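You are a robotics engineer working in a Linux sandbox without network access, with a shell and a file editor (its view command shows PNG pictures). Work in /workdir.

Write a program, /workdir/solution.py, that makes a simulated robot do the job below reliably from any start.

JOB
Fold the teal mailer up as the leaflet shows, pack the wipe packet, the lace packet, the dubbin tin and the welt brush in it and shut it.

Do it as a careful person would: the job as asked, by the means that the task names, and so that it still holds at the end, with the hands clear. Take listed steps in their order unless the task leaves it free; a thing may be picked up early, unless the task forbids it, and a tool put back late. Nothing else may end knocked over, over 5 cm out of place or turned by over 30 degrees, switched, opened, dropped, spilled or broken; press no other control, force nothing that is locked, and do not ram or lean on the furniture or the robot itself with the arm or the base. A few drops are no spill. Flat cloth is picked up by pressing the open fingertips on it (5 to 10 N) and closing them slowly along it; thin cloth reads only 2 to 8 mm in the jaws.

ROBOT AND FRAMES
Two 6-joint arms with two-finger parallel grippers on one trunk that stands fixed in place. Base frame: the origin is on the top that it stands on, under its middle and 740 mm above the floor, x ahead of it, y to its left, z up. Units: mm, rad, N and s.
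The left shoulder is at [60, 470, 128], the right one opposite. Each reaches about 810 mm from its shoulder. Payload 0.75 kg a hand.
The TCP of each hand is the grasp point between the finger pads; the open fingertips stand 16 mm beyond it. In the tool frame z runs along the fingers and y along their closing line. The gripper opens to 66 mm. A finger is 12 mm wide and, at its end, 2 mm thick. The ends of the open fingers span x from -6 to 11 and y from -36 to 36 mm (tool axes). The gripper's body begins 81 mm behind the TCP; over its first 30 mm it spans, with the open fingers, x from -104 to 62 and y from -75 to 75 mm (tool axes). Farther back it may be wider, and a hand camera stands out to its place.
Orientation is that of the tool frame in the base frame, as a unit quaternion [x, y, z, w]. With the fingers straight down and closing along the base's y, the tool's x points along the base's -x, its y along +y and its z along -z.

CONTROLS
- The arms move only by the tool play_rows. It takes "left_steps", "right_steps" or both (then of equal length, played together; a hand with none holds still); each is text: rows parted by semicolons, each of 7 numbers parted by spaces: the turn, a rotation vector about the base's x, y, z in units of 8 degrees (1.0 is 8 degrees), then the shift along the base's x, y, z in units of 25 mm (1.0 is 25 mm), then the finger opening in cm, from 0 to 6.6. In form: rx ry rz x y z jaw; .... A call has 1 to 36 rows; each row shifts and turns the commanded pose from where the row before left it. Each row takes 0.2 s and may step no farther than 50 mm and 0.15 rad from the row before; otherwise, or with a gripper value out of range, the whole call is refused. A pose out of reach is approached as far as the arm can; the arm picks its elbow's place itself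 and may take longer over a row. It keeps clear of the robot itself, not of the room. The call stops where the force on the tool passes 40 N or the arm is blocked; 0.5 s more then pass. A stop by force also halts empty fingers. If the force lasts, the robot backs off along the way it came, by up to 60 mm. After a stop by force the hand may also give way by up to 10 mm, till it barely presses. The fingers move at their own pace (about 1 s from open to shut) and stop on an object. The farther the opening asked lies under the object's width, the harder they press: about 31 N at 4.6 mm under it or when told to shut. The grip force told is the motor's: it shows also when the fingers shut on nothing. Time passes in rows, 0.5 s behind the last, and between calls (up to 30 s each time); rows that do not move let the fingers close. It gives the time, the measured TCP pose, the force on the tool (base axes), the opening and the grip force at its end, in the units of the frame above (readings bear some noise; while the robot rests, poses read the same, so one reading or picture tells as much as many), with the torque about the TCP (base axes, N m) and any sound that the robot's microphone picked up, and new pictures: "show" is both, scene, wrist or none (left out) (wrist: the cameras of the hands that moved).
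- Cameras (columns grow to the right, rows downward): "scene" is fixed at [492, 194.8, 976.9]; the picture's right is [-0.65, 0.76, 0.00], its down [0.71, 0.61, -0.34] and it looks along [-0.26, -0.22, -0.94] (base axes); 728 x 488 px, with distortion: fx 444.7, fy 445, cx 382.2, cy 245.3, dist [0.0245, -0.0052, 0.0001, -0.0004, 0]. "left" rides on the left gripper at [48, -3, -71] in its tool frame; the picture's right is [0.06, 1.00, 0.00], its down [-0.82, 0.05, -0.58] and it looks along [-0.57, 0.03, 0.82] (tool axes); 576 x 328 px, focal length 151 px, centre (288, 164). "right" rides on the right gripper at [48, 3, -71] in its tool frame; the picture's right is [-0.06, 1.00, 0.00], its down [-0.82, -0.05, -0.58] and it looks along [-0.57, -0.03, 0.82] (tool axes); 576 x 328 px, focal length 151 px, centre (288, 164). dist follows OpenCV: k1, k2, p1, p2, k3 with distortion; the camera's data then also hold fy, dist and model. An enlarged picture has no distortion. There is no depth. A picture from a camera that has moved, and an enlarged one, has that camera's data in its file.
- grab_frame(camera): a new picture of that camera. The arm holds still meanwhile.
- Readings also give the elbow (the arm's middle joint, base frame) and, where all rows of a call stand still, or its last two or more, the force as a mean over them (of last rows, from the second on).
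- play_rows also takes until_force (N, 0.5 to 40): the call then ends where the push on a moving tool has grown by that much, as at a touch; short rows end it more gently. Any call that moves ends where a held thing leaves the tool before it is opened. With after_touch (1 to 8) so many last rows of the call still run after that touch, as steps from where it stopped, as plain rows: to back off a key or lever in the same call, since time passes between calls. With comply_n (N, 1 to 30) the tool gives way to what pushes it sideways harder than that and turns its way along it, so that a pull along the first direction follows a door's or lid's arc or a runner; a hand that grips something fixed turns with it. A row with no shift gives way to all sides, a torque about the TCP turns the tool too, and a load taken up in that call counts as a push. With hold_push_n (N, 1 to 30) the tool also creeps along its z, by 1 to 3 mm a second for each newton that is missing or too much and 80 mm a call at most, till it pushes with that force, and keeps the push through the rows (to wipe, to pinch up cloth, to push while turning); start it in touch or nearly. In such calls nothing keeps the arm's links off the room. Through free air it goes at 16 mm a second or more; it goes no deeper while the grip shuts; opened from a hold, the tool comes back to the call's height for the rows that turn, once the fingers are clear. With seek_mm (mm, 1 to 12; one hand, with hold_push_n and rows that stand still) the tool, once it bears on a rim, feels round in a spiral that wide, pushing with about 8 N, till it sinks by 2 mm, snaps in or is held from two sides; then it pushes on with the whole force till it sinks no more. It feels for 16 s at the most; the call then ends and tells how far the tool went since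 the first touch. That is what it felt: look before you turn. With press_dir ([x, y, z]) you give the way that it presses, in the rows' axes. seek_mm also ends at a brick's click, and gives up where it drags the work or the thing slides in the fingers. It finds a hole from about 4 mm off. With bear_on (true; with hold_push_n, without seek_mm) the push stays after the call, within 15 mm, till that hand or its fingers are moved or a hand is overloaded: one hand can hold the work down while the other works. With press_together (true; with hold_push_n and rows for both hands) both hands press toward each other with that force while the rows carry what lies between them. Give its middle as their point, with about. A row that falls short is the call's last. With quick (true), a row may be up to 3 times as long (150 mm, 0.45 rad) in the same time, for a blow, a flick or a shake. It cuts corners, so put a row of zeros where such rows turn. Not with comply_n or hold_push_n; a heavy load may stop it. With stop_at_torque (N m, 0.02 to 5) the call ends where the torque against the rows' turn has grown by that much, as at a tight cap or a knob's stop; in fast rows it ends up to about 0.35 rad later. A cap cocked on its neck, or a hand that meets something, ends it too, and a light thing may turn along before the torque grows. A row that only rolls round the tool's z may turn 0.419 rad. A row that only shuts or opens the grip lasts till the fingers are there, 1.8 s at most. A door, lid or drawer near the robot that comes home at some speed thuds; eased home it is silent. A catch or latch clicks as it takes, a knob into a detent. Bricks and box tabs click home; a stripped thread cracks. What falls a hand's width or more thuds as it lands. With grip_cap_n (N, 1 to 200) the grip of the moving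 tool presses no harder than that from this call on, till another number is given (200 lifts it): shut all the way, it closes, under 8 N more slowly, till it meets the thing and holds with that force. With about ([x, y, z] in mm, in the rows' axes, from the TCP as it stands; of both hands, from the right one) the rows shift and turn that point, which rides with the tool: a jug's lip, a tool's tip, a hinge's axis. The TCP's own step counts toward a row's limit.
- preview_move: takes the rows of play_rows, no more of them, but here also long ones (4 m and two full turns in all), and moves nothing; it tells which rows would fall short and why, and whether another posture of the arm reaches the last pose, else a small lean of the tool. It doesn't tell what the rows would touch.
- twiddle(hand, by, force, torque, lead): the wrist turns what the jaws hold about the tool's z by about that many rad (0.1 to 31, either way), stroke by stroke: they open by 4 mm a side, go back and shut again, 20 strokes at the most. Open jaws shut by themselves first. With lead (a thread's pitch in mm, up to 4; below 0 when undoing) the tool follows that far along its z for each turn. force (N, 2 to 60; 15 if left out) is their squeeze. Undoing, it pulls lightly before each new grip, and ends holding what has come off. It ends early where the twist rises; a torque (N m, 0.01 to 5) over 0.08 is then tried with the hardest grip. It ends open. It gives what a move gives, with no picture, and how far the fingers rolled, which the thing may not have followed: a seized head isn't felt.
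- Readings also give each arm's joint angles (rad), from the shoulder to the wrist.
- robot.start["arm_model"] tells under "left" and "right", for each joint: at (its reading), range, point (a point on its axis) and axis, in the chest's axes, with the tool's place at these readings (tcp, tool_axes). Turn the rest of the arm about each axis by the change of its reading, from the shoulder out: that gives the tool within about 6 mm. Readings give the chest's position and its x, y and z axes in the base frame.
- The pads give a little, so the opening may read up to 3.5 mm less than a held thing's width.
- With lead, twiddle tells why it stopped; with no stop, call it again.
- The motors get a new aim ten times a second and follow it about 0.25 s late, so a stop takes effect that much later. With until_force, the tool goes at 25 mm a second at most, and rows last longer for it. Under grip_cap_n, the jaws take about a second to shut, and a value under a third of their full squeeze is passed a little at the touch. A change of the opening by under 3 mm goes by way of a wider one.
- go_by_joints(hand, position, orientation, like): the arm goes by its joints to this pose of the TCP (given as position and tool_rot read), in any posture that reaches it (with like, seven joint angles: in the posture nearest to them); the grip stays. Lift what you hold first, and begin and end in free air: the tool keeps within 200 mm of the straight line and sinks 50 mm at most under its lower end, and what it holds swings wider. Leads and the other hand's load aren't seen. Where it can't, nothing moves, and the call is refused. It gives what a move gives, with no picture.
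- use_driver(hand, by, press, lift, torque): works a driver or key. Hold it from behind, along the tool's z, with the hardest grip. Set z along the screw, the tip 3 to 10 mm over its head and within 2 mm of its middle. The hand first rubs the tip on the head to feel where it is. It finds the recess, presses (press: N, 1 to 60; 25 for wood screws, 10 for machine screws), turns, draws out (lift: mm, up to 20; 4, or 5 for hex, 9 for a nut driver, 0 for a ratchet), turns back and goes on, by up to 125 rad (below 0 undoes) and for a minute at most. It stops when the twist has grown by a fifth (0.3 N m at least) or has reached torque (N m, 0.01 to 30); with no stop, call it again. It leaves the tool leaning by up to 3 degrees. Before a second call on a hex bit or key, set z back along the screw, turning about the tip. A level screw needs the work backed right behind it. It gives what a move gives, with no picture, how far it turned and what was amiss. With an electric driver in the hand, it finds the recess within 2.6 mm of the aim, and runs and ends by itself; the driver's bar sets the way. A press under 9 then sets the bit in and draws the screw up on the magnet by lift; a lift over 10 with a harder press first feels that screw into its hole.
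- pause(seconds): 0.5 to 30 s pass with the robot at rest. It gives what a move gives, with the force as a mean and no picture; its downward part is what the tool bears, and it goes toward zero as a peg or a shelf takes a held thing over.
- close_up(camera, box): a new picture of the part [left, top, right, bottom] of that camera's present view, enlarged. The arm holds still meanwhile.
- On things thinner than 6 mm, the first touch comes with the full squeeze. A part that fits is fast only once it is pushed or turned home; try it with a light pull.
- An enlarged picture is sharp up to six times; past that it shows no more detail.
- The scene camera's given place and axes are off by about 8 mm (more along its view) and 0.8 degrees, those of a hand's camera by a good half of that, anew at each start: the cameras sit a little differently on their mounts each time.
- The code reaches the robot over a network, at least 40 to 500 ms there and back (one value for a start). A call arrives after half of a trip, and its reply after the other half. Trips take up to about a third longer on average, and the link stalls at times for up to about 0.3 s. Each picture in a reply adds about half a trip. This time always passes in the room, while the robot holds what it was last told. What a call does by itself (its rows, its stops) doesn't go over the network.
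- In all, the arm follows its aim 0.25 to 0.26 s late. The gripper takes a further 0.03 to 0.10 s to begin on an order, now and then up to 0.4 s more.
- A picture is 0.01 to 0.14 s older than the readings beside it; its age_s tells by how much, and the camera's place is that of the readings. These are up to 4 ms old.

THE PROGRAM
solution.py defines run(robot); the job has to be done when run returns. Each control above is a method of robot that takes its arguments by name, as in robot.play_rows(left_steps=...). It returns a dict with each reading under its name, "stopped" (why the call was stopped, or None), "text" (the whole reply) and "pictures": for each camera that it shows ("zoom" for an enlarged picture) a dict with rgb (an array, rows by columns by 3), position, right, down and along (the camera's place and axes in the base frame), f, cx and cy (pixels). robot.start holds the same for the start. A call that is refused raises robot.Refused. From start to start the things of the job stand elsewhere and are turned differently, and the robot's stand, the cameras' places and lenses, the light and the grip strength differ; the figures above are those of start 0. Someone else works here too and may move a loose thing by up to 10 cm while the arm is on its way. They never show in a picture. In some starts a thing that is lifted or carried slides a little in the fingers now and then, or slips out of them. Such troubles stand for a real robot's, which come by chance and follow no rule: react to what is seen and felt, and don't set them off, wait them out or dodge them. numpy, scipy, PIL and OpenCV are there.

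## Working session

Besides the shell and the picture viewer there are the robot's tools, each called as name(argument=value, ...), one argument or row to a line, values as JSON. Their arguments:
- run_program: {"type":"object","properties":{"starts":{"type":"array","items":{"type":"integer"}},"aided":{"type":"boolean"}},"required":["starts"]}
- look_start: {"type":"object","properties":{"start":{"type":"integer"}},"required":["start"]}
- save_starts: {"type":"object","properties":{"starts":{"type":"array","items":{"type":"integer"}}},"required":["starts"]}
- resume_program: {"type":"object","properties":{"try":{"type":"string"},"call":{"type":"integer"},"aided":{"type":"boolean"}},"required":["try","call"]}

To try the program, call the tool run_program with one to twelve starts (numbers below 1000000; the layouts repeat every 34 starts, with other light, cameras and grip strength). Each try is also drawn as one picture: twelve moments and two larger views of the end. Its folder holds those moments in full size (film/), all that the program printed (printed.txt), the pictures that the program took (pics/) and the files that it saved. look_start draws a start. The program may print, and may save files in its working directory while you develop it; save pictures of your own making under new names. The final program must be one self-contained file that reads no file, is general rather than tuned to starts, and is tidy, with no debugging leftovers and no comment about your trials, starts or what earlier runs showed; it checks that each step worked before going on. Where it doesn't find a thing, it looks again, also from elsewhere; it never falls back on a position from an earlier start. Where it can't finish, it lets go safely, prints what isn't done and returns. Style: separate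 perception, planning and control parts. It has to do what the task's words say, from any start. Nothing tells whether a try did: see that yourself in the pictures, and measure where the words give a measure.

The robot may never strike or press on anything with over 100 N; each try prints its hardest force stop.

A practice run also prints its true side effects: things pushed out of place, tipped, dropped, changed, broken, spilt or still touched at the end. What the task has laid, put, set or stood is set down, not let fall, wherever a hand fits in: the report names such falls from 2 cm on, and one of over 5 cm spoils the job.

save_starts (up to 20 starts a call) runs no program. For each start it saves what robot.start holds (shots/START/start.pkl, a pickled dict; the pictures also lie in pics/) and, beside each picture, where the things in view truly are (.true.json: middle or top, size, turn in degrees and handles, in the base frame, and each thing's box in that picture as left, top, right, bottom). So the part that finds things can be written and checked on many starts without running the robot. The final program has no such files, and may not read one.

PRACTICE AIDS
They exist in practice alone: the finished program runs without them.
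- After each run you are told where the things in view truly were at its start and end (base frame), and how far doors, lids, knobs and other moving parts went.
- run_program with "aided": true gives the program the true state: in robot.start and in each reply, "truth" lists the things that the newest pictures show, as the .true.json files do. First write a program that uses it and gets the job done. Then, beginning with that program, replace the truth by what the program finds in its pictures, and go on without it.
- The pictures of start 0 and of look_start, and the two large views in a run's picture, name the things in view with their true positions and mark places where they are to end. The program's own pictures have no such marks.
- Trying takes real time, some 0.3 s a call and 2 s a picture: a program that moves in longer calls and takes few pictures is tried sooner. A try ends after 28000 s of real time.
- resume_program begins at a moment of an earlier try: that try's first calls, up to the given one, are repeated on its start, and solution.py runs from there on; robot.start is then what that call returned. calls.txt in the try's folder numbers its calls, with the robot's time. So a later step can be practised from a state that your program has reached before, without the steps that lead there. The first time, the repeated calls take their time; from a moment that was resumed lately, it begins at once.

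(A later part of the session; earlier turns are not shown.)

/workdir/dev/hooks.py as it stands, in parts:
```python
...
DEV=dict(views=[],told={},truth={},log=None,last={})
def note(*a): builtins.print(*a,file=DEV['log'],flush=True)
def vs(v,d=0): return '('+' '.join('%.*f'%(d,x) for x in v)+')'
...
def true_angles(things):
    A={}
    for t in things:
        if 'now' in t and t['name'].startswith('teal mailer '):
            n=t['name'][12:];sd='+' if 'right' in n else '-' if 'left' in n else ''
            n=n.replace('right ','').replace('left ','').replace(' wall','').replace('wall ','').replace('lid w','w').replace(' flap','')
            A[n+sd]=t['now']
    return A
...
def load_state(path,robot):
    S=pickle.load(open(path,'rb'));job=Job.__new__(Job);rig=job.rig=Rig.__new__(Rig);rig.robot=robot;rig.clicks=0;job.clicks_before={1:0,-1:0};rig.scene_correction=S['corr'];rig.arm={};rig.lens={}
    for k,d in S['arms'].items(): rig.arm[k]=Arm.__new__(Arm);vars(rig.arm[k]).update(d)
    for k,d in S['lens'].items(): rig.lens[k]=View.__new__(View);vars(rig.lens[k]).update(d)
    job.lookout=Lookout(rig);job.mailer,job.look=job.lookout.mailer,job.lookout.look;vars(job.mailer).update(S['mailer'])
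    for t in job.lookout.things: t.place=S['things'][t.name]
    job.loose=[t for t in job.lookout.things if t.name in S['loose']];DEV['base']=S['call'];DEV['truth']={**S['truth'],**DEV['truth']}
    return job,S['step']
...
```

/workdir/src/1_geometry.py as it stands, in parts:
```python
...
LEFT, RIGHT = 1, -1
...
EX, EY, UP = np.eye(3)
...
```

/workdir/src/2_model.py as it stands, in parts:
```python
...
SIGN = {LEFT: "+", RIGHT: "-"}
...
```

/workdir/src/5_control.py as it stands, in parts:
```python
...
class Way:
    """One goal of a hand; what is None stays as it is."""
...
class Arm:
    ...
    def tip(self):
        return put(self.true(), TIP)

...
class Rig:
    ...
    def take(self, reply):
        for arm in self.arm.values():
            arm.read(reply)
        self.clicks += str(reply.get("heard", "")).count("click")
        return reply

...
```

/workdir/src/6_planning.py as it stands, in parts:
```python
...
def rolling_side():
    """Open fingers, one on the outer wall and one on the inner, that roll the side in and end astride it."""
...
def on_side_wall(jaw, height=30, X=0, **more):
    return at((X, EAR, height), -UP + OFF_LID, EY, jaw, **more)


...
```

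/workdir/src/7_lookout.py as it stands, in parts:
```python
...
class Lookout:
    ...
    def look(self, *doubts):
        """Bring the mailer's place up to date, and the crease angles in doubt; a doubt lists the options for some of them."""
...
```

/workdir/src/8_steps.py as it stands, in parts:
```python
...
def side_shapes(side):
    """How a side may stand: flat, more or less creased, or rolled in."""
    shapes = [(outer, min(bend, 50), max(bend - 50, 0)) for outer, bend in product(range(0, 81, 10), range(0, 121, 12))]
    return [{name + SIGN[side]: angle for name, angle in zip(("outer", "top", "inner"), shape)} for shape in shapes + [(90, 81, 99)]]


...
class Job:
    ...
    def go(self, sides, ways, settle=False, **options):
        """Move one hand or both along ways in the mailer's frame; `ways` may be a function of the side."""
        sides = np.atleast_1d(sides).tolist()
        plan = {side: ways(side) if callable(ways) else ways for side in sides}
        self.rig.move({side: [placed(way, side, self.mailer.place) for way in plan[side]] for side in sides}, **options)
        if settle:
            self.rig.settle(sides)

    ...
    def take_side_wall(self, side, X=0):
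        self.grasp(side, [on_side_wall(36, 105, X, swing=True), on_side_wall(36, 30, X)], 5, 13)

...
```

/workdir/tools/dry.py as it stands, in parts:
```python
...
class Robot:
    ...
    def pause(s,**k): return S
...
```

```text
truly, at the start (base frame, mm): teal mailer middle [253.0, -50.0, 2.0], turned 64.0 degrees; wipe packet middle [199.0, 360.0, 9.0], turned -97.0 degrees; teal mailer inside top [250.0, -48.0, 3.0], turned 64.0 degrees; lace packet middle [78.0, 279.0, 9.0], turned 0.0 degrees; dubbin tin middle [356.0, -284.0, 9.0], turned -79.0 degrees; welt brush middle [214.0, -352.0, 10.0], turned -110.0 degrees; teal mailer right inner wall middle [339.0, 126.0, 2.0], turned to 0.0 degrees (shut 90.0, open 0.0); teal mailer right wall top middle [325.0, 97.0, 2.0], turned to 0.0 degrees (shut 90.0, open 0.0); teal mailer right outer wall middle [310.0, 66.0, 2.0], turned to -0.0 degrees (shut 90.0, open 0.0); teal mailer right back ear middle [227.0, 98.0, 2.0], turned to 0.0 degrees (shut 90.0, open 0.0); teal mailer left front ear middle [279.0, -197.0, 2.0], turned to -0.0 degrees (shut 90.0, open 0.0); teal mailer front wall middle [333.0, -89.0, 2.0], turned to 0.0 degrees (shut 90.0, open 0.0); teal mailer right front ear middle [386.0, 20.0, 2.0], turned to -0.0 degrees (shut 90.0, open 0.0); teal mailer left outer wall middle [196.0, -166.0, 2.0], turned to -0.0 degrees (shut 90.0, open 0.0); teal mailer left wall top middle [182.0, -196.0, 2.0], turned to 0.0 degrees (shut 90.0, open 0.0); teal mailer right lid wing middle [141.0, 127.0, 2.0], turned to 0.0 degrees (shut 90.0, open 0.0)
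truly, at the end (base frame, mm): teal mailer middle [339.0, -1.0, 41.0], turned 91.0 degrees; wipe packet middle [199.0, 360.0, 9.0], turned -97.0 degrees; teal mailer inside top [335.0, -2.0, 39.0], turned 91.0 degrees; lace packet middle [78.0, 279.0, 9.0], turned 0.0 degrees; dubbin tin middle [356.0, -284.0, 9.0], turned -79.0 degrees; welt brush middle [214.0, -352.0, 10.0], turned -110.0 degrees; teal mailer right wall top middle [302.0, 136.0, 78.0], turned to 50.0 degrees (shut 90.0, open 0.0); teal mailer left inner wall middle [343.0, -198.0, 42.0], turned to 0.3 degrees (shut 90.0, open 0.0); teal mailer right inner wall middle [293.0, 108.0, 89.0], turned to 56.5 degrees (shut 90.0, open 0.0); teal mailer right front ear middle [342.0, 94.0, 89.0], turned to 88.7 degrees (shut 90.0, open 0.0); teal mailer right outer wall middle [320.0, 117.0, 58.0], turned to 48.7 degrees (shut 90.0, open 0.0); teal mailer left wall top middle [343.0, -164.0, 42.0], turned to 0.4 degrees (shut 90.0, open 0.0); teal mailer left front ear middle [347.0, -96.0, 89.0], turned to 89.9 degrees (shut 90.0, open 0.0); teal mailer left outer wall middle [342.0, -130.0, 41.0], turned to 0.4 degrees (shut 90.0, open 0.0); teal mailer right back ear middle [263.0, 92.0, 28.0], turned to 89.4 degrees (shut 90.0, open 0.0); teal mailer left back ear middle [268.0, -101.0, 28.0], turned to 84.7 degrees (shut 90.0, open 0.0)
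truly, parts that move: teal mailer right inner wall turns from 90 (shut) to 0 (open) degrees: 0 at the start, 0 to 113 on the way, 56.5 at the end; teal mailer right wall top turns from 90 (shut) to 0 (open) degrees: 0 at the start, 0 to 94.3 on the way, 50 at the end; teal mailer right outer wall turns from 90 (shut) to 0 (open) degrees: -0 at the start, -0 to 90.1 on the way, 48.7 at the end; teal mailer right back ear turns from 90 (shut) to 0 (open) degrees: 0 at the start, 0 to 89.7 on the way, 89.4 at the end; teal mailer left front ear turns from 90 (shut) to 0 (open) degrees: -0 at the start, -76.7 to 142 on the way, 89.9 at the end; teal mailer front wall turns from 90 (shut) to 0 (open) degrees: 0 at the start, 0 to 160.9 on the way, 83.2 at the end; teal mailer right front ear turns from 90 (shut) to 0 (open) degrees: -0 at the start, -76.7 to 134.7 on the way, 88.7 at the end; teal mailer left outer wall turns from 90 (shut) to 0 (open) degrees: -0 at the start, -0 to 2.5 on the way, 0.4 at the end

start 16: the program ran to its end; ended at 876 s after 509 calls; force stops 0; side effects: none; picture: runs/064_start16/film.png
truly, at the start (base frame, mm): teal mailer middle [207.0, 59.0, 2.0], turned 118.0 degrees; wipe packet middle [160.0, 342.0, 9.0], turned -99.0 degrees; teal mailer inside top [203.0, 57.0, 3.0], turned 118.0 degrees; lace packet middle [214.0, 489.0, 9.0], turned -102.0 degrees; dubbin tin middle [289.0, -224.0, 9.0], turned -122.0 degrees; welt brush middle [97.0, -250.0, 10.0], turned -26.0 degrees; teal mailer right front ear middle [227.0, 207.0, 2.0], turned to -0.0 degrees (shut 90.0, open 0.0); teal mailer front wall middle [285.0, 101.0, 2.0], turned to 0.0 degrees (shut 90.0, open 0.0); teal mailer right inner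 wall middle [114.0, 231.0, 2.0], turned to 0.0 degrees (shut 90.0, open 0.0); teal mailer right wall top middle [129.0, 202.0, 2.0], turned to 0.0 degrees (shut 90.0, open 0.0); teal mailer right outer wall middle [146.0, 172.0, 2.0], turned to -0.0 degrees (shut 90.0, open 0.0); teal mailer left inner wall middle [300.0, -114.0, 2.0], turned to 0.0 degrees (shut 90.0, open 0.0); teal mailer left wall top middle [284.0, -85.0, 2.0], turned to 0.0 degrees (shut 90.0, open 0.0)
truly, at the end (base frame, mm): teal mailer middle [227.0, 5.0, 2.0], turned 91.0 degrees; wipe packet middle [160.0, 342.0, 9.0], turned -99.0 degrees; teal mailer inside top [223.0, 5.0, 3.0], turned 91.0 degrees; lace packet middle [214.0, 489.0, 9.0], turned -102.0 degrees; dubbin tin middle [283.0, -338.0, 9.0], turned -92.0 degrees; welt brush middle [101.0, -261.0, 10.0], turned 1.0 degrees; teal mailer right lid wing middle [153.0, 114.0, 120.0], turned to 0.4 degrees (shut 90.0, open 0.0); teal mailer left lid wing middle [157.0, -105.0, 120.0], turned to 1.0 degrees (shut 90.0, open 0.0); teal mailer right wall top middle [225.0, 100.0, 63.0], turned to 82.7 degrees (shut 90.0, open 0.0); teal mailer left wall top middle [229.0, -90.0, 64.0], turned to 69.8 degrees (shut 90.0, open 0.0); teal mailer right outer wall middle [225.0, 104.0, 32.0], turned to 89.5 degrees (shut 90.0, open 0.0); teal mailer right front ear middle [260.0, 101.0, 33.0], turned to 89.5 degrees (shut 90.0, open 0.0); teal mailer left outer wall middle [229.0, -93.0, 32.0], turned to 89.8 degrees (shut 90.0, open 0.0); teal mailer left front ear middle [264.0, -89.0, 33.0], turned to 89.5 degrees (shut 90.0, open 0.0); teal mailer right inner wall middle [225.0, 97.0, 33.0], turned to 96.6 degrees (shut 90.0, open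 0.0); teal mailer left inner wall middle [229.0, -86.0, 35.0], turned to 108.3 degrees (shut 90.0, open 0.0)
truly, parts that move: teal mailer right front ear turns from 90 (shut) to 0 (open) degrees: -0 at the start, -77.7 to 145.3 on the way, 89.5 at the end; teal mailer front wall turns from 90 (shut) to 0 (open) degrees: 0 at the start, 0 to 161.2 on the way, 85.8 at the end; teal mailer right inner wall turns from 90 (shut) to 0 (open) degrees: 0 at the start, -0.1 to 104.4 on the way, 96.6 at the end; teal mailer right wall top turns from 90 (shut) to 0 (open) degrees: 0 at the start, 0 to 91.7 on the way, 82.7 at the end; teal mailer right outer wall turns from 90 (shut) to 0 (open) degrees: -0 at the start, -0 to 90.3 on the way, 89.5 at the end; teal mailer left inner wall turns from 90 (shut) to 0 (open) degrees: 0 at the start, 0 to 110.9 on the way, 108.3 at the end; teal mailer left wall top turns from 90 (shut) to 0 (open) degrees: 0 at the start, 0 to 88.4 on the way, 69.8 at the end; teal mailer right back ear turns from 90 (shut) to 0 (open) degrees: 0 at the start, 0 to 90.4 on the way, 89.5 at the end

start 23: the program ran to its end; ended at 849 s after 412 calls; force stops 1, the hardest at 52 N; side effects: none; picture: runs/064_start23/film.png
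truly, at the start (base frame, mm): teal mailer middle [228.0, 7.0, 2.0], turned 88.0 degrees; wipe packet middle [173.0, 325.0, 9.0], turned 32.0 degrees; teal mailer inside top [224.0, 7.0, 3.0], turned 88.0 degrees; lace packet middle [69.0, 249.0, 9.0], turned -11.0 degrees; dubbin tin middle [171.0, -372.0, 9.0], turned -29.0 degrees; welt brush middle [247.0, -301.0, 10.0], turned 85.0 degrees; teal mailer left front ear middle [313.0, -117.0, 2.0], turned to -0.0 degrees (shut 90.0, open 0.0); teal mailer right front ear middle [320.0, 125.0, 2.0], turned to -0.0 degrees (shut 90.0, open 0.0); teal mailer left inner wall middle [222.0, -190.0, 2.0], turned to 0.0 degrees (shut 90.0, open 0.0); teal mailer front wall middle [317.0, 4.0, 2.0], turned to 0.0 degrees (shut 90.0, open 0.0); teal mailer left wall top middle [223.0, -156.0, 2.0], turned to 0.0 degrees (shut 90.0, open 0.0); teal mailer left outer wall middle [224.0, -122.0, 2.0], turned to -0.0 degrees (shut 90.0, open 0.0); teal mailer right outer wall middle [232.0, 135.0, 2.0], turned to -0.0 degrees (shut 90.0, open 0.0); teal mailer right wall top middle [233.0, 169.0, 2.0], turned to 0.0 degrees (shut 90.0, open 0.0); teal mailer right inner wall middle [234.0, 203.0, 2.0], turned to 0.0 degrees (shut 90.0, open 0.0); teal mailer right back ear middle [143.0, 130.0, 2.0], turned to 0.0 degrees (shut 90.0, open 0.0)
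truly, at the end (base frame, mm): teal mailer middle [376.0, -14.0, 42.0], turned 100.0 degrees; wipe packet middle [173.0, 325.0, 9.0], turned 32.0 degrees; teal mailer inside top [373.0, -15.0, 40.0], turned 100.0 degrees; lace packet middle [61.0, 282.0, 9.0], turned 0.0 degrees; dubbin tin middle [171.0, -372.0, 9.0], turned -29.0 degrees; welt brush middle [280.0, -321.0, 10.0], turned 180.0 degrees; teal mailer left inner wall middle [410.0, -207.0, 42.0], turned to 0.0 degrees (shut 90.0, open 0.0); teal mailer right wall top middle [319.0, 115.0, 79.0], turned to 43.0 degrees (shut 90.0, open 0.0); teal mailer left wall top middle [405.0, -174.0, 42.0], turned to 0.1 degrees (shut 90.0, open 0.0); teal mailer right inner wall middle [314.0, 86.0, 90.0], turned to 62.7 degrees (shut 90.0, open 0.0); teal mailer left front ear middle [398.0, -107.0, 92.0], turned to 89.6 degrees (shut 90.0, open 0.0); teal mailer right front ear middle [366.0, 80.0, 92.0], turned to 90.6 degrees (shut 90.0, open 0.0); teal mailer right outer wall middle [340.0, 99.0, 59.0], turned to 50.4 degrees (shut 90.0, open 0.0); teal mailer left outer wall middle [399.0, -141.0, 42.0], turned to 0.1 degrees (shut 90.0, open 0.0); teal mailer right back ear middle [289.0, 67.0, 28.0], turned to 89.6 degrees (shut 90.0, open 0.0); teal mailer left back ear middle [321.0, -120.0, 28.0], turned to 89.4 degrees (shut 90.0, open 0.0)
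truly, parts that move: teal mailer left front ear turns from 90 (shut) to 0 (open) degrees: -0 at the start, -76.6 to 141 on the way, 89.6 at the end; teal mailer right front ear turns from 90 (shut) to 0 (open) degrees: -0 at the start, -76.6 to 154.1 on the way, 90.6 at the end; teal mailer left inner wall turns from 90 (shut) to 0 (open) degrees: 0 at the start, 0 to 0.1 on the way, 0 at the end; teal mailer front wall turns from 90 (shut) to 0 (open) degrees: 0 at the start, 0 to 160.9 on the way, 79.9 at the end; teal mailer left wall top turns from 90 (shut) to 0 (open) degrees: 0 at the start, -0.1 to 0.2 on the way, 0.1 at the end; teal mailer left outer wall turns from 90 (shut) to 0 (open) degrees: -0 at the start, -0 to 2.4 on the way, 0.1 at the end; teal mailer right outer wall turns from 90 (shut) to 0 (open) degrees: -0 at the start, -0 to 90 on the way, 50.4 at the end; teal mailer right wall top turns from 90 (shut) to 0 (open) degrees: 0 at the start, 0 to 91.7 on the way, 43 at the end

start 25: the program ran to its end; ended at 632 s after 427 calls; force stops 0; side effects: none; picture: runs/064_start25/film.png
truly, at the start (base frame, mm): teal mailer middle [159.0, 8.0, 2.0], turned 85.0 degrees; wipe packet middle [18.0, 321.0, 9.0], turned 59.0 degrees; teal mailer inside top [155.0, 8.0, 3.0], turned 85.0 degrees; lace packet middle [296.0, 229.0, 9.0], turned 95.0 degrees; dubbin tin middle [111.0, -315.0, 9.0], turned 145.0 degrees; welt brush middle [277.0, -338.0, 10.0], turned 0.0 degrees; teal mailer right front ear middle [256.0, 121.0, 2.0], turned to -0.0 degrees (shut 90.0, open 0.0); teal mailer front wall middle [247.0, 0.0, 2.0], turned to 0.0 degrees (shut 90.0, open 0.0); teal mailer right outer wall middle [169.0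, 136.0, 2.0], turned to -0.0 degrees (shut 90.0, open 0.0); teal mailer right wall top middle [172.0, 170.0, 2.0], turned to 0.0 degrees (shut 90.0, open 0.0); teal mailer right inner wall middle [174.0, 203.0, 2.0], turned to 0.0 degrees (shut 90.0, open 0.0); teal mailer left front ear middle [237.0, -120.0, 2.0], turned to -0.0 degrees (shut 90.0, open 0.0); teal mailer left wall top middle [145.0, -155.0, 2.0], turned to 0.0 degrees (shut 90.0, open 0.0); teal mailer left inner wall middle [143.0, -188.0, 2.0], turned to 0.0 degrees (shut 90.0, open 0.0); teal mailer left outer wall middle [148.0, -121.0, 2.0], turned to -0.0 degrees (shut 90.0, open 0.0); teal mailer right back ear middle [80.0, 135.0, 2.0], turned to 0.0 degrees (shut 90.0, open 0.0)
truly, at the end (base frame, mm): teal mailer middle [331.0, -2.0, 39.0], turned 89.0 degrees; wipe packet middle [18.0, 321.0, 9.0], turned 59.0 degrees; teal mailer inside top [327.0, -2.0, 37.0], turned 89.0 degrees; lace packet middle [304.0, 320.0, 9.0], turned 0.0 degrees; dubbin tin middle [111.0, -315.0, 9.0], turned 145.0 degrees; welt brush middle [277.0, -338.0, 10.0], turned 0.0 degrees; teal mailer left inner wall middle [329.0, -198.0, 40.0], turned to 0.4 degrees (shut 90.0, open 0.0); teal mailer right wall top middle [301.0, 136.0, 77.0], turned to 36.7 degrees (shut 90.0, open 0.0); teal mailer left wall top middle [329.0, -165.0, 39.0], turned to 0.5 degrees (shut 90.0, open 0.0); teal mailer right inner wall middle [290.0, 111.0, 92.0], turned to 63.7 degrees (shut 90.0, open 0.0); teal mailer left front ear middle [338.0, -97.0, 86.0], turned to 90.1 degrees (shut 90.0, open 0.0); teal mailer right front ear middle [340.0, 94.0, 86.0], turned to 88.5 degrees (shut 90.0, open 0.0); teal mailer right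 outer wall middle [318.0, 116.0, 57.0], turned to 49.5 degrees (shut 90.0, open 0.0); teal mailer left outer wall middle [330.0, -131.0, 39.0], turned to 0.3 degrees (shut 90.0, open 0.0); teal mailer left back ear middle [255.0, -97.0, 28.0], turned to 87.6 degrees (shut 90.0, open 0.0); teal mailer right back ear middle [257.0, 94.0, 28.0], turned to 88.6 degrees (shut 90.0, open 0.0)
truly, parts that move: teal mailer right front ear turns from 90 (shut) to 0 (open) degrees: -0 at the start, -76.9 to 143.9 on the way, 88.5 at the end; teal mailer front wall turns from 90 (shut) to 0 (open) degrees: 0 at the start, 0 to 161 on the way, 84.4 at the end; teal mailer right outer wall turns from 90 (shut) to 0 (open) degrees: -0 at the start, -0 to 90 on the way, 49.5 at the end; teal mailer right wall top turns from 90 (shut) to 0 (open) degrees: 0 at the start, 0 to 97.6 on the way, 36.7 at the end; teal mailer right inner wall turns from 90 (shut) to 0 (open) degrees: 0 at the start, 0 to 110.7 on the way, 63.7 at the end; teal mailer left front ear turns from 90 (shut) to 0 (open) degrees: -0 at the start, -76.9 to 132.7 on the way, 90.1 at the end; teal mailer left wall top turns from 90 (shut) to 0 (open) degrees: 0 at the start, 0 to 0.7 on the way, 0.5 at the end; teal mailer left inner wall turns from 90 (shut) to 0 (open) degrees: 0 at the start, 0 to 0.5 on the way, 0.4 at the end

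start 30: the program ran to its end; ended at 830 s after 548 calls; force stops 0; side effects: none; picture: runs/064_start30/film.png
truly, at the start (base frame, mm): teal mailer middle [271.0, -25.0, 2.0], turned 67.0 degrees; wipe packet middle [193.0, 244.0, 9.0], turned -153.0 degrees; teal mailer inside top [267.0, -24.0, 3.0], turned 67.0 degrees; lace packet middle [270.0, 376.0, 9.0], turned -27.0 degrees; dubbin tin middle [50.0, -204.0, 9.0], turned -74.0 degrees; welt brush middle [192.0, -307.0, 10.0], turned -14.0 degrees; teal mailer left front ear middle [305.0, -171.0, 2.0], turned to -0.0 degrees (shut 90.0, open 0.0); teal mailer right inner wall middle [347.0, 156.0, 2.0], turned to 0.0 degrees (shut 90.0, open 0.0); teal mailer right wall top middle [334.0, 125.0, 2.0], turned to 0.0 degrees (shut 90.0, open 0.0); teal mailer front wall middle [353.0, -60.0, 2.0], turned to 0.0 degrees (shut 90.0, open 0.0); teal mailer right outer wall middle [321.0, 94.0, 2.0], turned to -0.0 degrees (shut 90.0, open 0.0); teal mailer right back ear middle [237.0, 121.0, 2.0], turned to 0.0 degrees (shut 90.0, open 0.0); teal mailer left outer wall middle [220.0, -144.0, 2.0], turned to -0.0 degrees (shut 90.0, open 0.0); teal mailer left wall top middle [207.0, -175.0, 2.0], turned to 0.0 degrees (shut 90.0, open 0.0); teal mailer right front ear middle [399.0, 52.0, 2.0], turned to -0.0 degrees (shut 90.0, open 0.0); teal mailer left inner wall middle [194.0, -206.0, 2.0], turned to 0.0 degrees (shut 90.0, open 0.0)
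truly, at the end (base frame, mm): teal mailer middle [234.0, 0.0, 2.0], turned 90.0 degrees; wipe packet middle [144.0, 300.0, 9.0], turned -135.0 degrees; teal mailer inside top [230.0, 0.0, 3.0], turned 90.0 degrees; lace packet middle [270.0, 376.0, 9.0], turned -27.0 degrees; dubbin tin middle [45.0, -283.0, 9.0], turned -74.0 degrees; welt brush middle [192.0, -307.0, 10.0], turned -14.0 degrees; teal mailer right lid wing middle [163.0, 110.0, 120.0], turned to 0.4 degrees (shut 90.0, open 0.0); teal mailer left lid wing middle [162.0, -109.0, 120.0], turned to 1.0 degrees (shut 90.0, open 0.0); teal mailer right wall top middle [234.0, 95.0, 63.0], turned to 84.3 degrees (shut 90.0, open 0.0); teal mailer left wall top middle [233.0, -96.0, 64.0], turned to 69.9 degrees (shut 90.0, open 0.0); teal mailer right outer wall middle [234.0, 98.0, 32.0], turned to 89.5 degrees (shut 90.0, open 0.0); teal mailer right front ear middle [269.0, 95.0, 33.0], turned to 89.5 degrees (shut 90.0, open 0.0); teal mailer left outer wall middle [233.0, -99.0, 32.0], turned to 89.6 degrees (shut 90.0, open 0.0); teal mailer right inner wall middle [234.0, 91.0, 33.0], turned to 95.0 degrees (shut 90.0, open 0.0); teal mailer left front ear middle [268.0, -96.0, 33.0], turned to 89.5 degrees (shut 90.0, open 0.0); teal mailer left inner wall middle [233.0, -91.0, 35.0], turned to 106.6 degrees (shut 90.0, open 0.0)
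truly, parts that move: teal mailer left front ear turns from 90 (shut) to 0 (open) degrees: -0 at the start, -76.8 to 143.3 on the way, 89.5 at the end; teal mailer right inner wall turns from 90 (shut) to 0 (open) degrees: 0 at the start, 0 to 107.7 on the way, 95 at the end; teal mailer right wall top turns from 90 (shut) to 0 (open) degrees: 0 at the start, 0 to 96.2 on the way, 84.3 at the end; teal mailer front wall turns from 90 (shut) to 0 (open) degrees: 0 at the start, 0 to 161 on the way, 85.4 at the end; teal mailer right outer wall turns from 90 (shut) to 0 (open) degrees: -0 at the start, -0 to 89.9 on the way, 89.5 at the end; teal mailer right back ear turns from 90 (shut) to 0 (open) degrees: 0 at the start, 0 to 90.1 on the way, 89.5 at the end; teal mailer left outer wall turns from 90 (shut) to 0 (open) degrees: -0 at the start, -0 to 90.4 on the way, 89.6 at the end; teal mailer left wall top turns from 90 (shut) to 0 (open) degrees: 0 at the start, 0 to 88.1 on the way, 69.9 at the end

start 31: the program ran to its end; ended at 955 s after 489 calls; force stops 0; side effects: none; picture: runs/064_start31/film.png
truly, at the start (base frame, mm): teal mailer middle [232.0, 52.0, 2.0], turned 77.0 degrees; wipe packet middle [196.0, 391.0, 9.0], turned -129.0 degrees; teal mailer inside top [228.0, 53.0, 3.0], turned 77.0 degrees; lace packet middle [307.0, 376.0, 9.0], turned 51.0 degrees; dubbin tin middle [240.0, -291.0, 9.0], turned 13.0 degrees; welt brush middle [123.0, -341.0, 10.0], turned 153.0 degrees; teal mailer left front ear middle [290.0, -86.0, 2.0], turned to -0.0 degrees (shut 90.0, open 0.0); teal mailer right front ear middle [346.0, 150.0, 2.0], turned to -0.0 degrees (shut 90.0, open 0.0); teal mailer front wall middle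 [319.0, 32.0, 2.0], turned to 0.0 degrees (shut 90.0, open 0.0); teal mailer right inner wall middle [277.0, 243.0, 2.0], turned to 0.0 degrees (shut 90.0, open 0.0); teal mailer right wall top middle [269.0, 211.0, 2.0], turned to 0.0 degrees (shut 90.0, open 0.0); teal mailer right outer wall middle [262.0, 178.0, 2.0], turned to -0.0 degrees (shut 90.0, open 0.0); teal mailer left outer wall middle [203.0, -73.0, 2.0], turned to -0.0 degrees (shut 90.0, open 0.0); teal mailer left wall top middle [195.0, -106.0, 2.0], turned to 0.0 degrees (shut 90.0, open 0.0); teal mailer left inner wall middle [187.0, -139.0, 2.0], turned to 0.0 degrees (shut 90.0, open 0.0); teal mailer right back ear middle [174.0, 190.0, 2.0], turned to 0.0 degrees (shut 90.0, open 0.0)
truly, at the end (base frame, mm): teal mailer middle [234.0, -2.0, 2.0], turned 91.0 degrees; wipe packet middle [196.0, 391.0, 9.0], turned -129.0 degrees; teal mailer inside top [230.0, -2.0, 3.0], turned 91.0 degrees; lace packet middle [307.0, 376.0, 9.0], turned 51.0 degrees; dubbin tin middle [305.0, -341.0, 9.0], turned 37.0 degrees; welt brush middle [123.0, -341.0, 10.0], turned 153.0 degrees; teal mailer right lid wing middle [161.0, 106.0, 120.0], turned to 0.3 degrees (shut 90.0, open 0.0); teal mailer left lid wing middle [164.0, -113.0, 120.0], turned to 0.9 degrees (shut 90.0, open 0.0); teal mailer right wall top middle [233.0, 93.0, 63.0], turned to 84.8 degrees (shut 90.0, open 0.0); teal mailer left wall top middle [235.0, -97.0, 64.0], turned to 69.8 degrees (shut 90.0, open 0.0); teal mailer right outer wall middle [233.0, 96.0, 32.0], turned to 89.5 degrees (shut 90.0, open 0.0); teal mailer right front ear middle [267.0, 93.0, 32.0], turned to 89.5 degrees (shut 90.0, open 0.0); teal mailer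 left outer wall middle [235.0, -101.0, 32.0], turned to 89.8 degrees (shut 90.0, open 0.0); teal mailer right inner wall middle [233.0, 89.0, 33.0], turned to 94.5 degrees (shut 90.0, open 0.0); teal mailer left front ear middle [270.0, -97.0, 32.0], turned to 89.5 degrees (shut 90.0, open 0.0); teal mailer left inner wall middle [235.0, -93.0, 35.0], turned to 108.2 degrees (shut 90.0, open 0.0)
truly, parts that move: teal mailer left front ear turns from 90 (shut) to 0 (open) degrees: -0 at the start, -76.7 to 129.9 on the way, 89.5 at the end; teal mailer right front ear turns from 90 (shut) to 0 (open) degrees: -0 at the start, -76.7 to 132.8 on the way, 89.5 at the end; teal mailer front wall turns from 90 (shut) to 0 (open) degrees: 0 at the start, 0 to 161 on the way, 86.7 at the end; teal mailer right inner wall turns from 90 (shut) to 0 (open) degrees: 0 at the start, 0 to 99.4 on the way, 94.5 at the end; teal mailer right wall top turns from 90 (shut) to 0 (open) degrees: 0 at the start, 0 to 97.9 on the way, 84.8 at the end; teal mailer right outer wall turns from 90 (shut) to 0 (open) degrees: -0 at the start, -0.1 to 90 on the way, 89.5 at the end; teal mailer left outer wall turns from 90 (shut) to 0 (open) degrees: -0 at the start, -0 to 90 on the way, 89.8 at the end; teal mailer left wall top turns from 90 (shut) to 0 (open) degrees: 0 at the start, 0 to 87.1 on the way, 69.8 at the end
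```

```bash
cd /workdir; for d in runs/064_*; do echo "== $d $(tail -1 $d/log.txt)"; grep -vE "^ |^STEP|^END" $d/log.txt | cut -c1-150; done
```

```text
== runs/064_start0 END t=860 real=1337 cpu=92
roll the right side in: the side sprang open
roll the right side in: the side sprang open
roll the right side in: the side sprang open
GAVE UP at 12 roll the right side in
== runs/064_start10 END t=197 real=302 cpu=25
make room: the wipe packet is not where it was
fold the left back ear: stopped in row 2 (left hand): the force on the tool passed its limit at 40 N (the readings are from after the stop); the comma
while backing off: the left hand cannot reach [136.  61.  73.]
while backing off: the left hand cannot reach [136. 102. 131.]
fold the left back ear: row 12 (row 12: the arm would meet the other arm; short by 9.0 mm and 0.035 rad)
while backing off: the left hand cannot reach [136.  60.  78.]
while backing off: the left hand cannot reach [136. 100. 131.]
while backing off: row 1 (row 1: the arm would meet the other arm; short by 19.0 mm and 0.017 rad)
while backing off: row 1 (row 1: the arm would meet the other arm; short by 15.0 mm and 0.035 rad)
fold the left back ear: it found no way there; nothing moved
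while backing off: the left hand cannot reach [137.  59.  80.]
while backing off: the left hand cannot reach [137.  98. 131.]
GAVE UP at 3 fold the left back ear
== runs/064_start12 END t=552 real=965 cpu=75
make room: the wipe packet is not where it was
raise the back wall and roll the left side in: the mailer does not look as expected
raise the back wall and roll the left side in: the mailer does not look as expected
raise the back wall and roll the left side in: the mailer does not look as expected
GAVE UP at 9 raise the back wall and roll the left side in
== runs/064_start16 END t=876 real=1325 cpu=105
seat the right tabs: the tabs did not click
seat the right tabs: the tabs did not click
seat the right tabs: the tabs did not click
GAVE UP at 13 seat the right tabs
== runs/064_start2 END t=613 real=1077 cpu=95
raise the back wall and roll the left side in: the side sprang open
raise the back wall and roll the left side in: the mailer does not look as expected
raise the back wall and roll the left side in: the mailer does not look as expected
GAVE UP at 9 raise the back wall and roll the left side in
== runs/064_start23 END t=849 real=1270 cpu=84
raise the back wall and roll the left side in: the side sprang open
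raise the back wall and roll the left side in: the inner wall did not come down
while backing off: stopped in row 1 (left hand): the force on the tool passed its limit at 52 N (the readings are from after the stop); the commanded 
raise the back wall and roll the left side in: the mailer does not look as expected
GAVE UP at 9 raise the back wall and roll the left side in
== runs/064_start25 END t=632 real=1139 cpu=95
raise the back wall and roll the left side in: the side sprang open
raise the back wall and roll the left side in: the mailer does not look as expected
raise the back wall and roll the left side in: the mailer does not look as expected
GAVE UP at 9 raise the back wall and roll the left side in
== runs/064_start3 END t=798 real=1250 cpu=90
seat the right tabs: the tabs did not click
seat the right tabs: the tabs did not click
seat the right tabs: the tabs did not click
GAVE UP at 13 seat the right tabs
== runs/064_start30 END t=830 real=1341 cpu=93
make room: row 2 (row 2: the arm would meet the robot's body; short by 4.0 mm and 0.0 rad)
make room: row 2 (row 2: the arm would meet the robot's body; short by 3.0 mm and 0.0 rad)
seat the right tabs: the tabs did not click
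seat the right tabs: the tabs did not click
seat the right tabs: the tabs did not click
GAVE UP at 13 seat the right tabs
== runs/064_start31 END t=954 real=1449 cpu=93
raise the back wall and roll the left side in: the inner wall did not come down
seat the right tabs: the tabs did not click
seat the right tabs: the tabs did not click
seat the right tabs: the tabs did not click
GAVE UP at 13 seat the right tabs
== runs/064_start6 END t=685 real=1152 cpu=87
seat the right tabs: the tabs did not click
seat the right tabs: the side has sprung open
seat the right tabs: the side has sprung open
GAVE UP at 13 seat the right tabs
== runs/064_start8 END t=567 real=955 cpu=75
raise the back wall and roll the left side in: the mailer does not look as expected
raise the back wall and roll the left side in: the mailer does not look as expected
raise the back wall and roll the left side in: the mailer does not look as expected
GAVE UP at 9 raise the back wall and roll the left side in
```

```bash
cd /workdir && cat > tools/sl <<'E'
#!/bin/sh
# sl RUN START STEP [pattern] [n]: that step's log lines
awk "/^STEP /{p=(\$2==$3)} p" /workdir/runs/$1_start$2/log.txt | grep -E "${4:-.}" | head -${5:-99} | sed 's/ t[0-9]* / /; s/ cpu[0-9]*//' | cut -c1-175
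E
chmod +x tools/sl; for s in 0 3 8 2; do echo "== $s"; tools/sl 064 $s 9 "raise_b|roll_side|LOOK|HEARD|STOP" 16 | tail -11; done; for s in 3 6; do echo "== $s"; tools/sl 064 $s 12 "roll_side|HEARD|STOP" 8; tools/sl 064 $s 13 "seat_t|HEARD|STOP" 6; done
```

```text
== 0
 raise_back_w:1585 #277 l(20 249 188) e(0 -1 -2) F(4 -1 1) w66 lid=-2
 raise_back_w:1586 #278 r(-18 -96 45) e(9 -3 4) F(-3 -2 10) w2 back=72
 LOOK24 #281 (343 1 3) err(1.2 -5.3 -0.2) agree 0.63 back=72/72 top+=39/45 inner+=7/1
 LOOK25 #285 (343 1 3) err(1.2 -5.5 -0.2) agree 0.61 back=90/90 top+=39/45 inner+=7/1
 LOOK26 #289 (343 1 3) err(1.3 -5.4 -1.2) agree 0.62 back=89/90 top+=39/45 inner+=7/1
 LOOK27 #296 (343 1 3) err(1.4 -5.4 -1.1) agree 0.61 back=88/88 top+=39/45 inner+=7/1
 roll_side:1606 #298 l(-0 181 52) e(-0 -0 -0) F(-1 0 1) w66 | (342 5 2) 4  back=88 bear+=88
 roll_side:1607 #299 l(-1 88 25) e(-1 -3 4) F(0 -2 -1) w20 | (343 4 2) 4  inner+=76 outer+=89 top+=89
 roll_side:1609 #300 l(-3 90 25) e(-3 -5 5) F(-3 -0 2) w22 | (342 5 2) 5  inner+=74
 roll_side:1610 #301 l(-3 90 25) e(-3 -5 5) F(-2 1 4) w17 bear+=90 inner+=87 top+=80
 roll_side:1609 #302 l(-2 93 26) e(-2 -2 6) F(-1 2 0) w22 | (343 3 2) 5  inner+=109 top+=70
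== 3
 raise_back_w:1585 #270 l(21 251 190) e(1 1 0) F(3 -2 1) w66
 raise_back_w:1586 #271 r(-18 -96 44) e(8 -3 3) F(-1 -1 12) w2 back=76 bear-=86
 LOOK24 #277 (341 0 2) err(0.2 -2.7 -0.4) agree 0.58 back=76/76 outer+=51/45 top+=42/47
 LOOK25 #284 (341 0 2) err(-0.2 -2.7 -0.3) agree 0.59 back=90/90
 LOOK26 #288 (341 0 2) err(-0.2 -1.8 -0.1) agree 0.63 back=89/89
 roll_side:1606 #290 l(0 181 52) e(0 -0 -0) F(-0 -0 -3) w66 | (341 2 2) 2  back=89
 roll_side:1607 #291 l(-2 87 25) e(-2 -4 4) F(3 -6 1) w22 | (340 2 2) 3  inner+=63 outer+=89 top+=98
 roll_side:1609 #292 l(-5 89 26) e(-5 -6 6) F(-4 1 3) w22 | (338 3 2) 4  bear-=83
 roll_side:1610 #293 l(-5 90 26) e(-5 -5 6) F(-4 2 3) w20 | (339 3 2) 4  inner+=73 top+=91
 roll_side:1609 #294 l(-4 91 24) e(-4 -4 4) F(-3 0 2) w22 inner+=76 top+=89
 roll_side:1610 #295 l(-0 93 24) e(-0 -2 4) F(-2 1 4) w8 | (341 1 2) 3  inner+=109 top+=71
== 8
 raise_back_w:1585 #296 l(18 253 189) e(-2 3 -1) F(3 -1 1) w66 | (347 6 2) 4 
 raise_back_w:1586 #297 r(-19 -96 43) e(8 -3 2) F(-3 -4 12) w2 back=72
 LOOK24 #300 (344 -1 4) err(-3.1 -6.6 -0.3) agree 0.67 back=73/72
 LOOK25 #304 (344 -0 4) err(-3.1 -6.2 -0.4) agree 0.63 back=89/88
 LOOK26 #308 (344 -0 4) err(-3.1 -6.1 -0.3) agree 0.63 back=89/88
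 roll_side:1606 #313 l(0 181 53) e(0 -0 1) F(-1 1 1) w66 back=88
  STOP stopped in row 32 (left hand): the held thing left the tool; the comma
 roll_side:1607 #316 l(1 88 28) e(1 -3 7) F(0 0 3) w20 | (348 4 2) 4  bear+=90 inner+=75 outer+=89 top+=89
 roll_side:1609 #317 l(-1 88 24) e(-1 -7 4) F(-2 2 1) w22
 roll_side:1610 #318 l(0 90 25) e(0 -5 5) F(-3 4 4) w8 | (349 2 2) 4  inner+=111 top+=69
 roll_side:1614 #319 l(-1 90 23) e(-1 -5 3) F(-2 3 0) w26 inner+=109
== 2
 raise_back_w:1585 #301 l(21 253 186) e(1 3 -4) F(3 -0 2) w66
 raise_back_w:1586 #302 r(-21 -95 45) e(6 -2 4) F(-4 -3 14) w2 back=72
 LOOK24 #305 (340 1 3) err(-2.2 2.0 -0.1) agree 0.65 back=73/72
 LOOK25 #312 (340 1 3) err(-2.0 1.7 -0.2) agree 0.54 back=89/89
 LOOK26 #319 (340 1 3) err(-2.1 1.6 -0.1) agree 0.53 back=89/88
 roll_side:1606 #324 l(1 181 54) e(1 -1 1) F(-2 1 1) w66 back=88
 roll_side:1607 #325 l(0 88 27) e(0 -3 5) F(3 -4 1) w21 | (343 -2 2) 3  inner+=64 outer+=89 top+=97
 roll_side:1609 #326 l(-5 89 25) e(-5 -6 5) F(-4 2 1) w22 | (340 0 2) 4  bear-=87
 roll_side:1610 #327 l(-4 89 26) e(-4 -6 6) F(-3 4 3) w21 inner+=67 top+=95
 roll_side:1609 #328 l(-4 89 25) e(-4 -6 5) F(-1 1 2) w22
 roll_side:1610 #329 l(-3 90 25) e(-3 -5 5) F(-2 2 2) w19 inner+=75 top+=89
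== 3
 roll_side:1606 #382 r(1 -182 51) e(1 -0 -1) F(-2 -0 1) w66
 roll_side:1607 #383 r(0 -90 24) e(0 1 3) F(2 2 3) w20 bear-=89 inner-=76 outer-=89 top-=88
 roll_side:1609 #384 r(-0 -91 23) e(-0 4 3) F(-1 -1 3) w22
 roll_side:1610 #385 r(0 -95 24) e(0 0 4) F(-3 -5 7) w8 | (234 8 2) 0  inner-=111 top-=69
 roll_side:1614 #386 r(-1 -94 22) e(-1 1 2) F(-1 -2 1) w26
 roll_side:1615 #387 r(-2 -94 88) e(-2 1 -2) F(-0 1 -3) w26
 seat_tabs:1625 #402 r(1 -93 75) e(1 1 3) F(-2 -2 1) w0 | (235 7 2) 0 
 seat_tabs:1626 #403 r(-0 -94 67) e(-0 -1 3) F(2 -0 12) w0
 seat_tabs:1628 #404 r(-0 -94 67) e(-0 -1 4) F(-1 0 26) w0 inner-=109
 seat_tabs:1628 #405 r(0 -94 67) e(0 -1 4) F(-2 -0 32) w0
 seat_tabs:1628 #406 r(0 -94 67) e(0 -1 4) F(-4 -1 34) w0
 seat_tabs:1631 #407 r(2 -94 113) e(2 -1 -1) F(1 1 -2) w0
== 6
 roll_side:1606 #398 r(-0 -181 52) e(-0 0 -0) F(3 1 -1) w66
 roll_side:1607 #399 r(-0 -88 24) e(-0 3 3) F(3 5 0) w20 bear-=89 inner-=75 outer-=89 top-=89
 roll_side:1609 #400 r(-0 -89 24) e(-0 6 4) F(-1 2 3) w22
 roll_side:1610 #401 r(0 -92 24) e(0 3 4) F(-2 -3 8) w8 | (224 1 2) 0  inner-=111 top-=69
 roll_side:1614 #402 r(1 -93 22) e(1 2 2) F(-1 -1 2) w26 inner-=109
 roll_side:1615 #403 r(1 -93 87) e(1 2 -3) F(1 -0 -2) w26
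 seat_tabs:1625 #418 r(-2 -92 73) e(-2 1 1) F(-0 -2 -1) w0 | (225 0 2) 0 
 seat_tabs:1626 #419 r(-2 -93 67) e(-2 0 3) F(-0 -0 5) w0
 seat_tabs:1628 #420 r(-2 -93 67) e(-2 1 4) F(-0 -1 25) w0
 seat_tabs:1628 #421 r(-2 -93 67) e(-2 0 4) F(-3 -3 30) w0
 seat_tabs:1628 #422 r(-2 -93 67) e(-2 1 3) F(-1 0 35) w0
 seat_tabs:1631 #423 r(-2 -92 111) e(-2 2 -3) F(0 1 -2) w0 | (225 1 2) 0  bear-=87 inner-=63 outer-=51 top-=50
```

```bash
cd /workdir; grep "^STEP 12" runs/064_start3/log.txt;  grep "^STEP 9" runs/064_start8/log.txt; cat >> dev/hooks.py <<'E'
def fine(job,msg,side):
    A=true_angles(DEV['truth'].values());a=job.rig.arm[side];r=DEV['last'];g=SIGN[side]
    note(msg,'t%.0f'%r['time_s'],vs([A[n+g] for n in ('outer','top','inner')],1),'w%.1f g%.0f'%(a.width,r[a.name+'_grasp_force']),'z%.1f'%a.tip()[2],'F'+vs(r[a.name+'_ft_force']))
E
cat > dev/e.py <<'E'
@dev
def run(robot):
    job,_=load_state('/workdir/runs/064_start3/state12.pkl',robot);DEV['job']=job;rig=job.rig;side=RIGHT;go=partial(_go,job)
    job.look(side_shapes(RIGHT));job.take_side_wall(LEFT);go(LEFT,[Way(push=-12*UP,rows=2)]);job.look()
    ready,roll=rolling_side();go(side,ready,settle=True);go(side,roll,speed=50,grip_cap_n=200)
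    for _ in range(4):
        go(side,[on_side_wall(22,20)],speed=40,hold=2);go(side,[on_side_wall(0,20)],hold=4);fine(job,'squeeze',side)
        if rig.arm[side].width<10.5: break
    for cap,push in ((200,18),(16,18),(11,18),(7,14)):
        go(side,[on_side_wall(0,20,push=-push*UP,rows=3)],grip_cap_n=cap);fine(job,f'cap{cap}',side)
        for _ in range(3): rig.take(robot.pause(seconds=3));fine(job,'   ',side)
        if rig.clicks: break
    go(side,[on_side_wall(0,20,rows=2),on_side_wall(26,20)],hold=2,grip_cap_n=200);fine(job,'open',side)
E
./mk
```

```text
STEP 12 roll the right side in #364 t637
STEP 9 raise the back wall and roll the left side in #269 t425
```

resume_program(
  try="064_start3",
  call=364,
  aided=true,
)

```text
start 3: the program ran to its end; ended at 638 s after 6 calls; force stops 1, the hardest at 48 N; side effects: none; picture: runs/065_start3/film.png
truly, at the start (base frame, mm): teal mailer middle [362.0, 10.0, 2.0], turned 106.0 degrees; wipe packet middle [382.0, 429.0, 9.0], turned 127.0 degrees; teal mailer inside top [358.0, 9.0, 3.0], turned 106.0 degrees; lace packet middle [366.0, 320.0, 9.0], turned 166.0 degrees; dubbin tin middle [418.0, -331.0, 9.0], turned 132.0 degrees; welt brush middle [201.0, -234.0, 10.0], turned -21.0 degrees; teal mailer right inner wall middle [307.0, 198.0, 2.0], turned to 0.0 degrees (shut 90.0, open 0.0); teal mailer right wall top middle [316.0, 166.0, 2.0], turned to 0.0 degrees (shut 90.0, open 0.0); teal mailer right front ear middle [413.0, 151.0, 2.0], turned to -0.0 degrees (shut 90.0, open 0.0); teal mailer right outer wall middle [326.0, 134.0, 2.0], turned to -0.0 degrees (shut 90.0, open 0.0); teal mailer right back ear middle [244.0, 101.0, 2.0], turned to 0.0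 degrees (shut 90.0, open 0.0); teal mailer left back ear middle [311.0, -131.0, 2.0], turned to 0.0 degrees (shut 90.0, open 0.0); teal mailer left lid wing middle [222.0, -145.0, 2.0], turned to 0.0 degrees (shut 90.0, open 0.0); teal mailer back wall middle [276.0, -15.0, 2.0], turned to -0.0 degrees (shut 90.0, open 0.0); teal mailer lid middle [192.0, -40.0, 2.0], turned to -0.0 degrees (shut 90.0, open 0.0); teal mailer front wall middle [448.0, 35.0, 2.0], turned to 0.0 degrees (shut 90.0, open 0.0)
truly, at the end (base frame, mm): teal mailer middle [230.0, -64.0, 2.0], turned 91.0 degrees; wipe packet middle [382.0, 429.0, 9.0], turned 127.0 degrees; teal mailer inside top [226.0, -64.0, 3.0], turned 91.0 degrees; lace packet middle [366.0, 320.0, 9.0], turned 166.0 degrees; dubbin tin middle [418.0, -331.0, 9.0], turned 132.0 degrees; welt brush middle [141.0, -280.0, 10.0], turned -45.0 degrees; teal mailer left front ear middle [267.0, -158.0, 33.0], turned to 90.1 degrees (shut 90.0, open 0.0); teal mailer left inner wall middle [233.0, -260.0, 2.0], turned to 0.0 degrees (shut 90.0, open 0.0); teal mailer left wall top middle [232.0, -226.0, 2.0], turned to 0.3 degrees (shut 90.0, open 0.0); teal mailer left back ear middle [169.0, -162.0, 41.0], turned to 83.9 degrees (shut 90.0, open 0.0); teal mailer left outer wall middle [232.0, -193.0, 2.0], turned to -0.0 degrees (shut 90.0, open 0.0); teal mailer left lid wing middle [86.0, -175.0, 84.0], turned to 0.9 degrees (shut 90.0, open 0.0); teal mailer right inner wall middle [229.0, 89.0, 66.0], turned to 22.8 degrees (shut 90.0, open 0.0); teal mailer front wall middle [292.0, -63.0, 32.0], turned to 84.8 degrees (shut 90.0, open 0.0); teal mailer right wall top middle [229.0, 90.0, 33.0], turned to 45.3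 degrees (shut 90.0, open 0.0); teal mailer lid middle [85.0, -65.0, 83.0], turned to -0.4 degrees (shut 90.0, open 0.0)
truly, parts that move: teal mailer right inner wall turns from 90 (shut) to 0 (open) degrees: 0 at the start, 0 to 110.4 on the way, 22.8 at the end; teal mailer right wall top turns from 90 (shut) to 0 (open) degrees: 0 at the start, 0 to 97.4 on the way, 45.3 at the end; teal mailer right front ear turns from 90 (shut) to 0 (open) degrees: -0 at the start, -76.7 to 130.1 on the way, 89.3 at the end; teal mailer right outer wall turns from 90 (shut) to 0 (open) degrees: -0 at the start, -0 to 90 on the way, 26.9 at the end; teal mailer right back ear turns from 90 (shut) to 0 (open) degrees: 0 at the start, 0 to 97.6 on the way, 89.3 at the end; teal mailer left back ear turns from 90 (shut) to 0 (open) degrees: 0 at the start, 0 to 91.6 on the way, 83.9 at the end; teal mailer left lid wing turns from 90 (shut) to 0 (open) degrees: 0 at the start, 0 to 1.1 on the way, 0.9 at the end; teal mailer back wall turns from 90 (shut) to 0 (open) degrees: -0 at the start, -0.3 to 90.9 on the way, 43.8 at the end
```

```bash
cd /workdir && ./lg | grep -v "^ [a-zL]" | cut -c1-150; tools/sl 064 10 1 | head -12;  tools/sl 064 10 3 | head -12; tools/sl 064 30 1 | head -12; tools/sl 064 12 1 | head
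```

```text
== runs/065_start3
  File "solution.py", line 1951, in run
    job.look(side_shapes(RIGHT));job.take_side_wall(LEFT);go(LEFT,[Way(push=-12*UP,rows=2)]);job.look()
  File "solution.py", line 1910, in _spied_look
    try: _look(self,*doubts)
  File "solution.py", line 1311, in look
    raise Trouble("the mailer does not look as expected")
<run_path>.Trouble: the mailer does not look as expected
END t=635 real=13 cpu=7
STEP 1 make room #29 t55
 SPOT v18 wipe packet 0.33 (-84 -128 0) true (199 359 9) dyaw 63 tilt 0
 SPOT v18 lace packet 0.58 (315 308 0) true (312 311 9) dyaw -0 tilt 0
 SPOT v18 dubbin tin 0.44 (325 -310 0) true (325 -313 9) dyaw -27 tilt 0
 SPOT v18 welt brush 0.89 (164 -340 0) true (164 -341 10) dyaw -1 tilt 0
 pick_up:1669 #32 r(-228 -334 200) e(0 1 -1) F(-1 1 -2) w66 | (252 74 2) 28 
 SPOT v19 wipe packet 0.25 (-120 -158 0) true (199 359 9) dyaw 47 tilt 0
make room: the wipe packet is not where it was
 SPOT v20 wipe packet 0.30 (206 359 0) true (199 359 9) dyaw 0 tilt 0
 SPOT v21 wipe packet 0.69 (203 358 0) true (199 359 9) dyaw 0 tilt 0
STEP 3 fold the left back ear #69 t136
 LOOK3 #72 (222 -0 -0) err(1.9 -0.3 -0.1) agree 0.89 bear+=0/0
 fold_back_ea:1484 #77 l(-85 122 8) e(1 -1 2) F(-0 2 1) w61
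 fold_back_ea:1485 #78 l(-86 124 2) e(0 2 0) F(-1 -2 23) w62
 fold_back_ea:1486 #79 l(-86 123 2) e(-0 1 0) F(1 -6 24) w56 | (220 3 2) 0 
 fold_back_ea:1487 #80 l(-86 114 24) e(-0 1 -1) F(-2 11 26) w53 | (220 2 2) 0  bear+=51
  STOP stopped in row 2 (left hand): the force on the tool passed its limit a
 fold_back_ea:1488 #81 l(-86 114 26) e(0 0 0) F(-0 1 6) w48 | (220 1 2) 0 
fold the left back ear: stopped in row 2 (left hand): the force on the tool passed its limit at 40 N (the readings are from after the stop); the commanded pose is now the meas
while backing off: the left hand cannot reach [136.  61.  73.]
while backing off: the left hand cannot reach [136. 102. 131.]
 LOOK4 #90 (222 -0 0) err(2.0 -1.1 0.0) agree 0.81 bear+=23/24
STEP 1 make room #29 t44
 SPOT v18 wipe packet 0.42 (184 242 0) true (193 244 9) dyaw 0 tilt 0
 SPOT v18 lace packet 0.42 (264 378 0) true (270 376 9) dyaw 0 tilt 0
 SPOT v18 dubbin tin 0.44 (50 -198 0) true (50 -204 9) dyaw 74 tilt 0
 SPOT v18 welt brush 0.71 (191 -303 0) true (192 -307 10) dyaw 1 tilt 0
 pick_up:1669 #32 l(-189 304 203) e(-0 0 2) F(-1 -0 -3) w66 | (271 -25 2) -23 
 SPOT v19 wipe packet 0.81 (189 244 0) true (193 244 9) dyaw 0 tilt 0
make room: row 2 (row 2: the arm would meet the robot's body; short by 4.0 mm and 0.0 rad)
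 pick_up:1669 #63 l(21 250 190) e(1 0 -1) F(-2 -1 -1) w66
 SPOT v20 wipe packet 0.69 (140 302 0) true (144 301 9) dyaw 1 tilt 0
 pick_up:1669 #70 l(-175 217 119) e(1 0 0) F(1 -1 -2) w66
 SPOT v21 wipe packet 0.74 (140 302 0) true (144 301 9) dyaw 0 tilt 0
STEP 1 make room #29 t43
 SPOT v18 wipe packet 0.32 (-74 -86 0) true (199 360 9) dyaw -2 tilt 0
 SPOT v18 lace packet 0.65 (78 282 0) true (78 279 9) dyaw 1 tilt 0
 SPOT v18 dubbin tin 0.51 (361 -276 0) true (356 -284 9) dyaw 79 tilt 0
 SPOT v18 welt brush 0.87 (222 -346 0) true (214 -352 10) dyaw 0 tilt 0
 pick_up:1669 #32 r(80 -277 202) e(-0 -1 1) F(-0 -1 -2) w66 | (253 -50 2) -26 
 SPOT v19 wipe packet 0.24 (-122 -134 0) true (199 360 9) dyaw -36 tilt 0
make room: the wipe packet is not where it was
 SPOT v20 wipe packet 0.14 (414 123 0) true (199 360 9) dyaw 31 tilt 0
 SPOT v21 wipe packet 0.78 (198 362 0) true (199 360 9) dyaw 1 tilt 0
```

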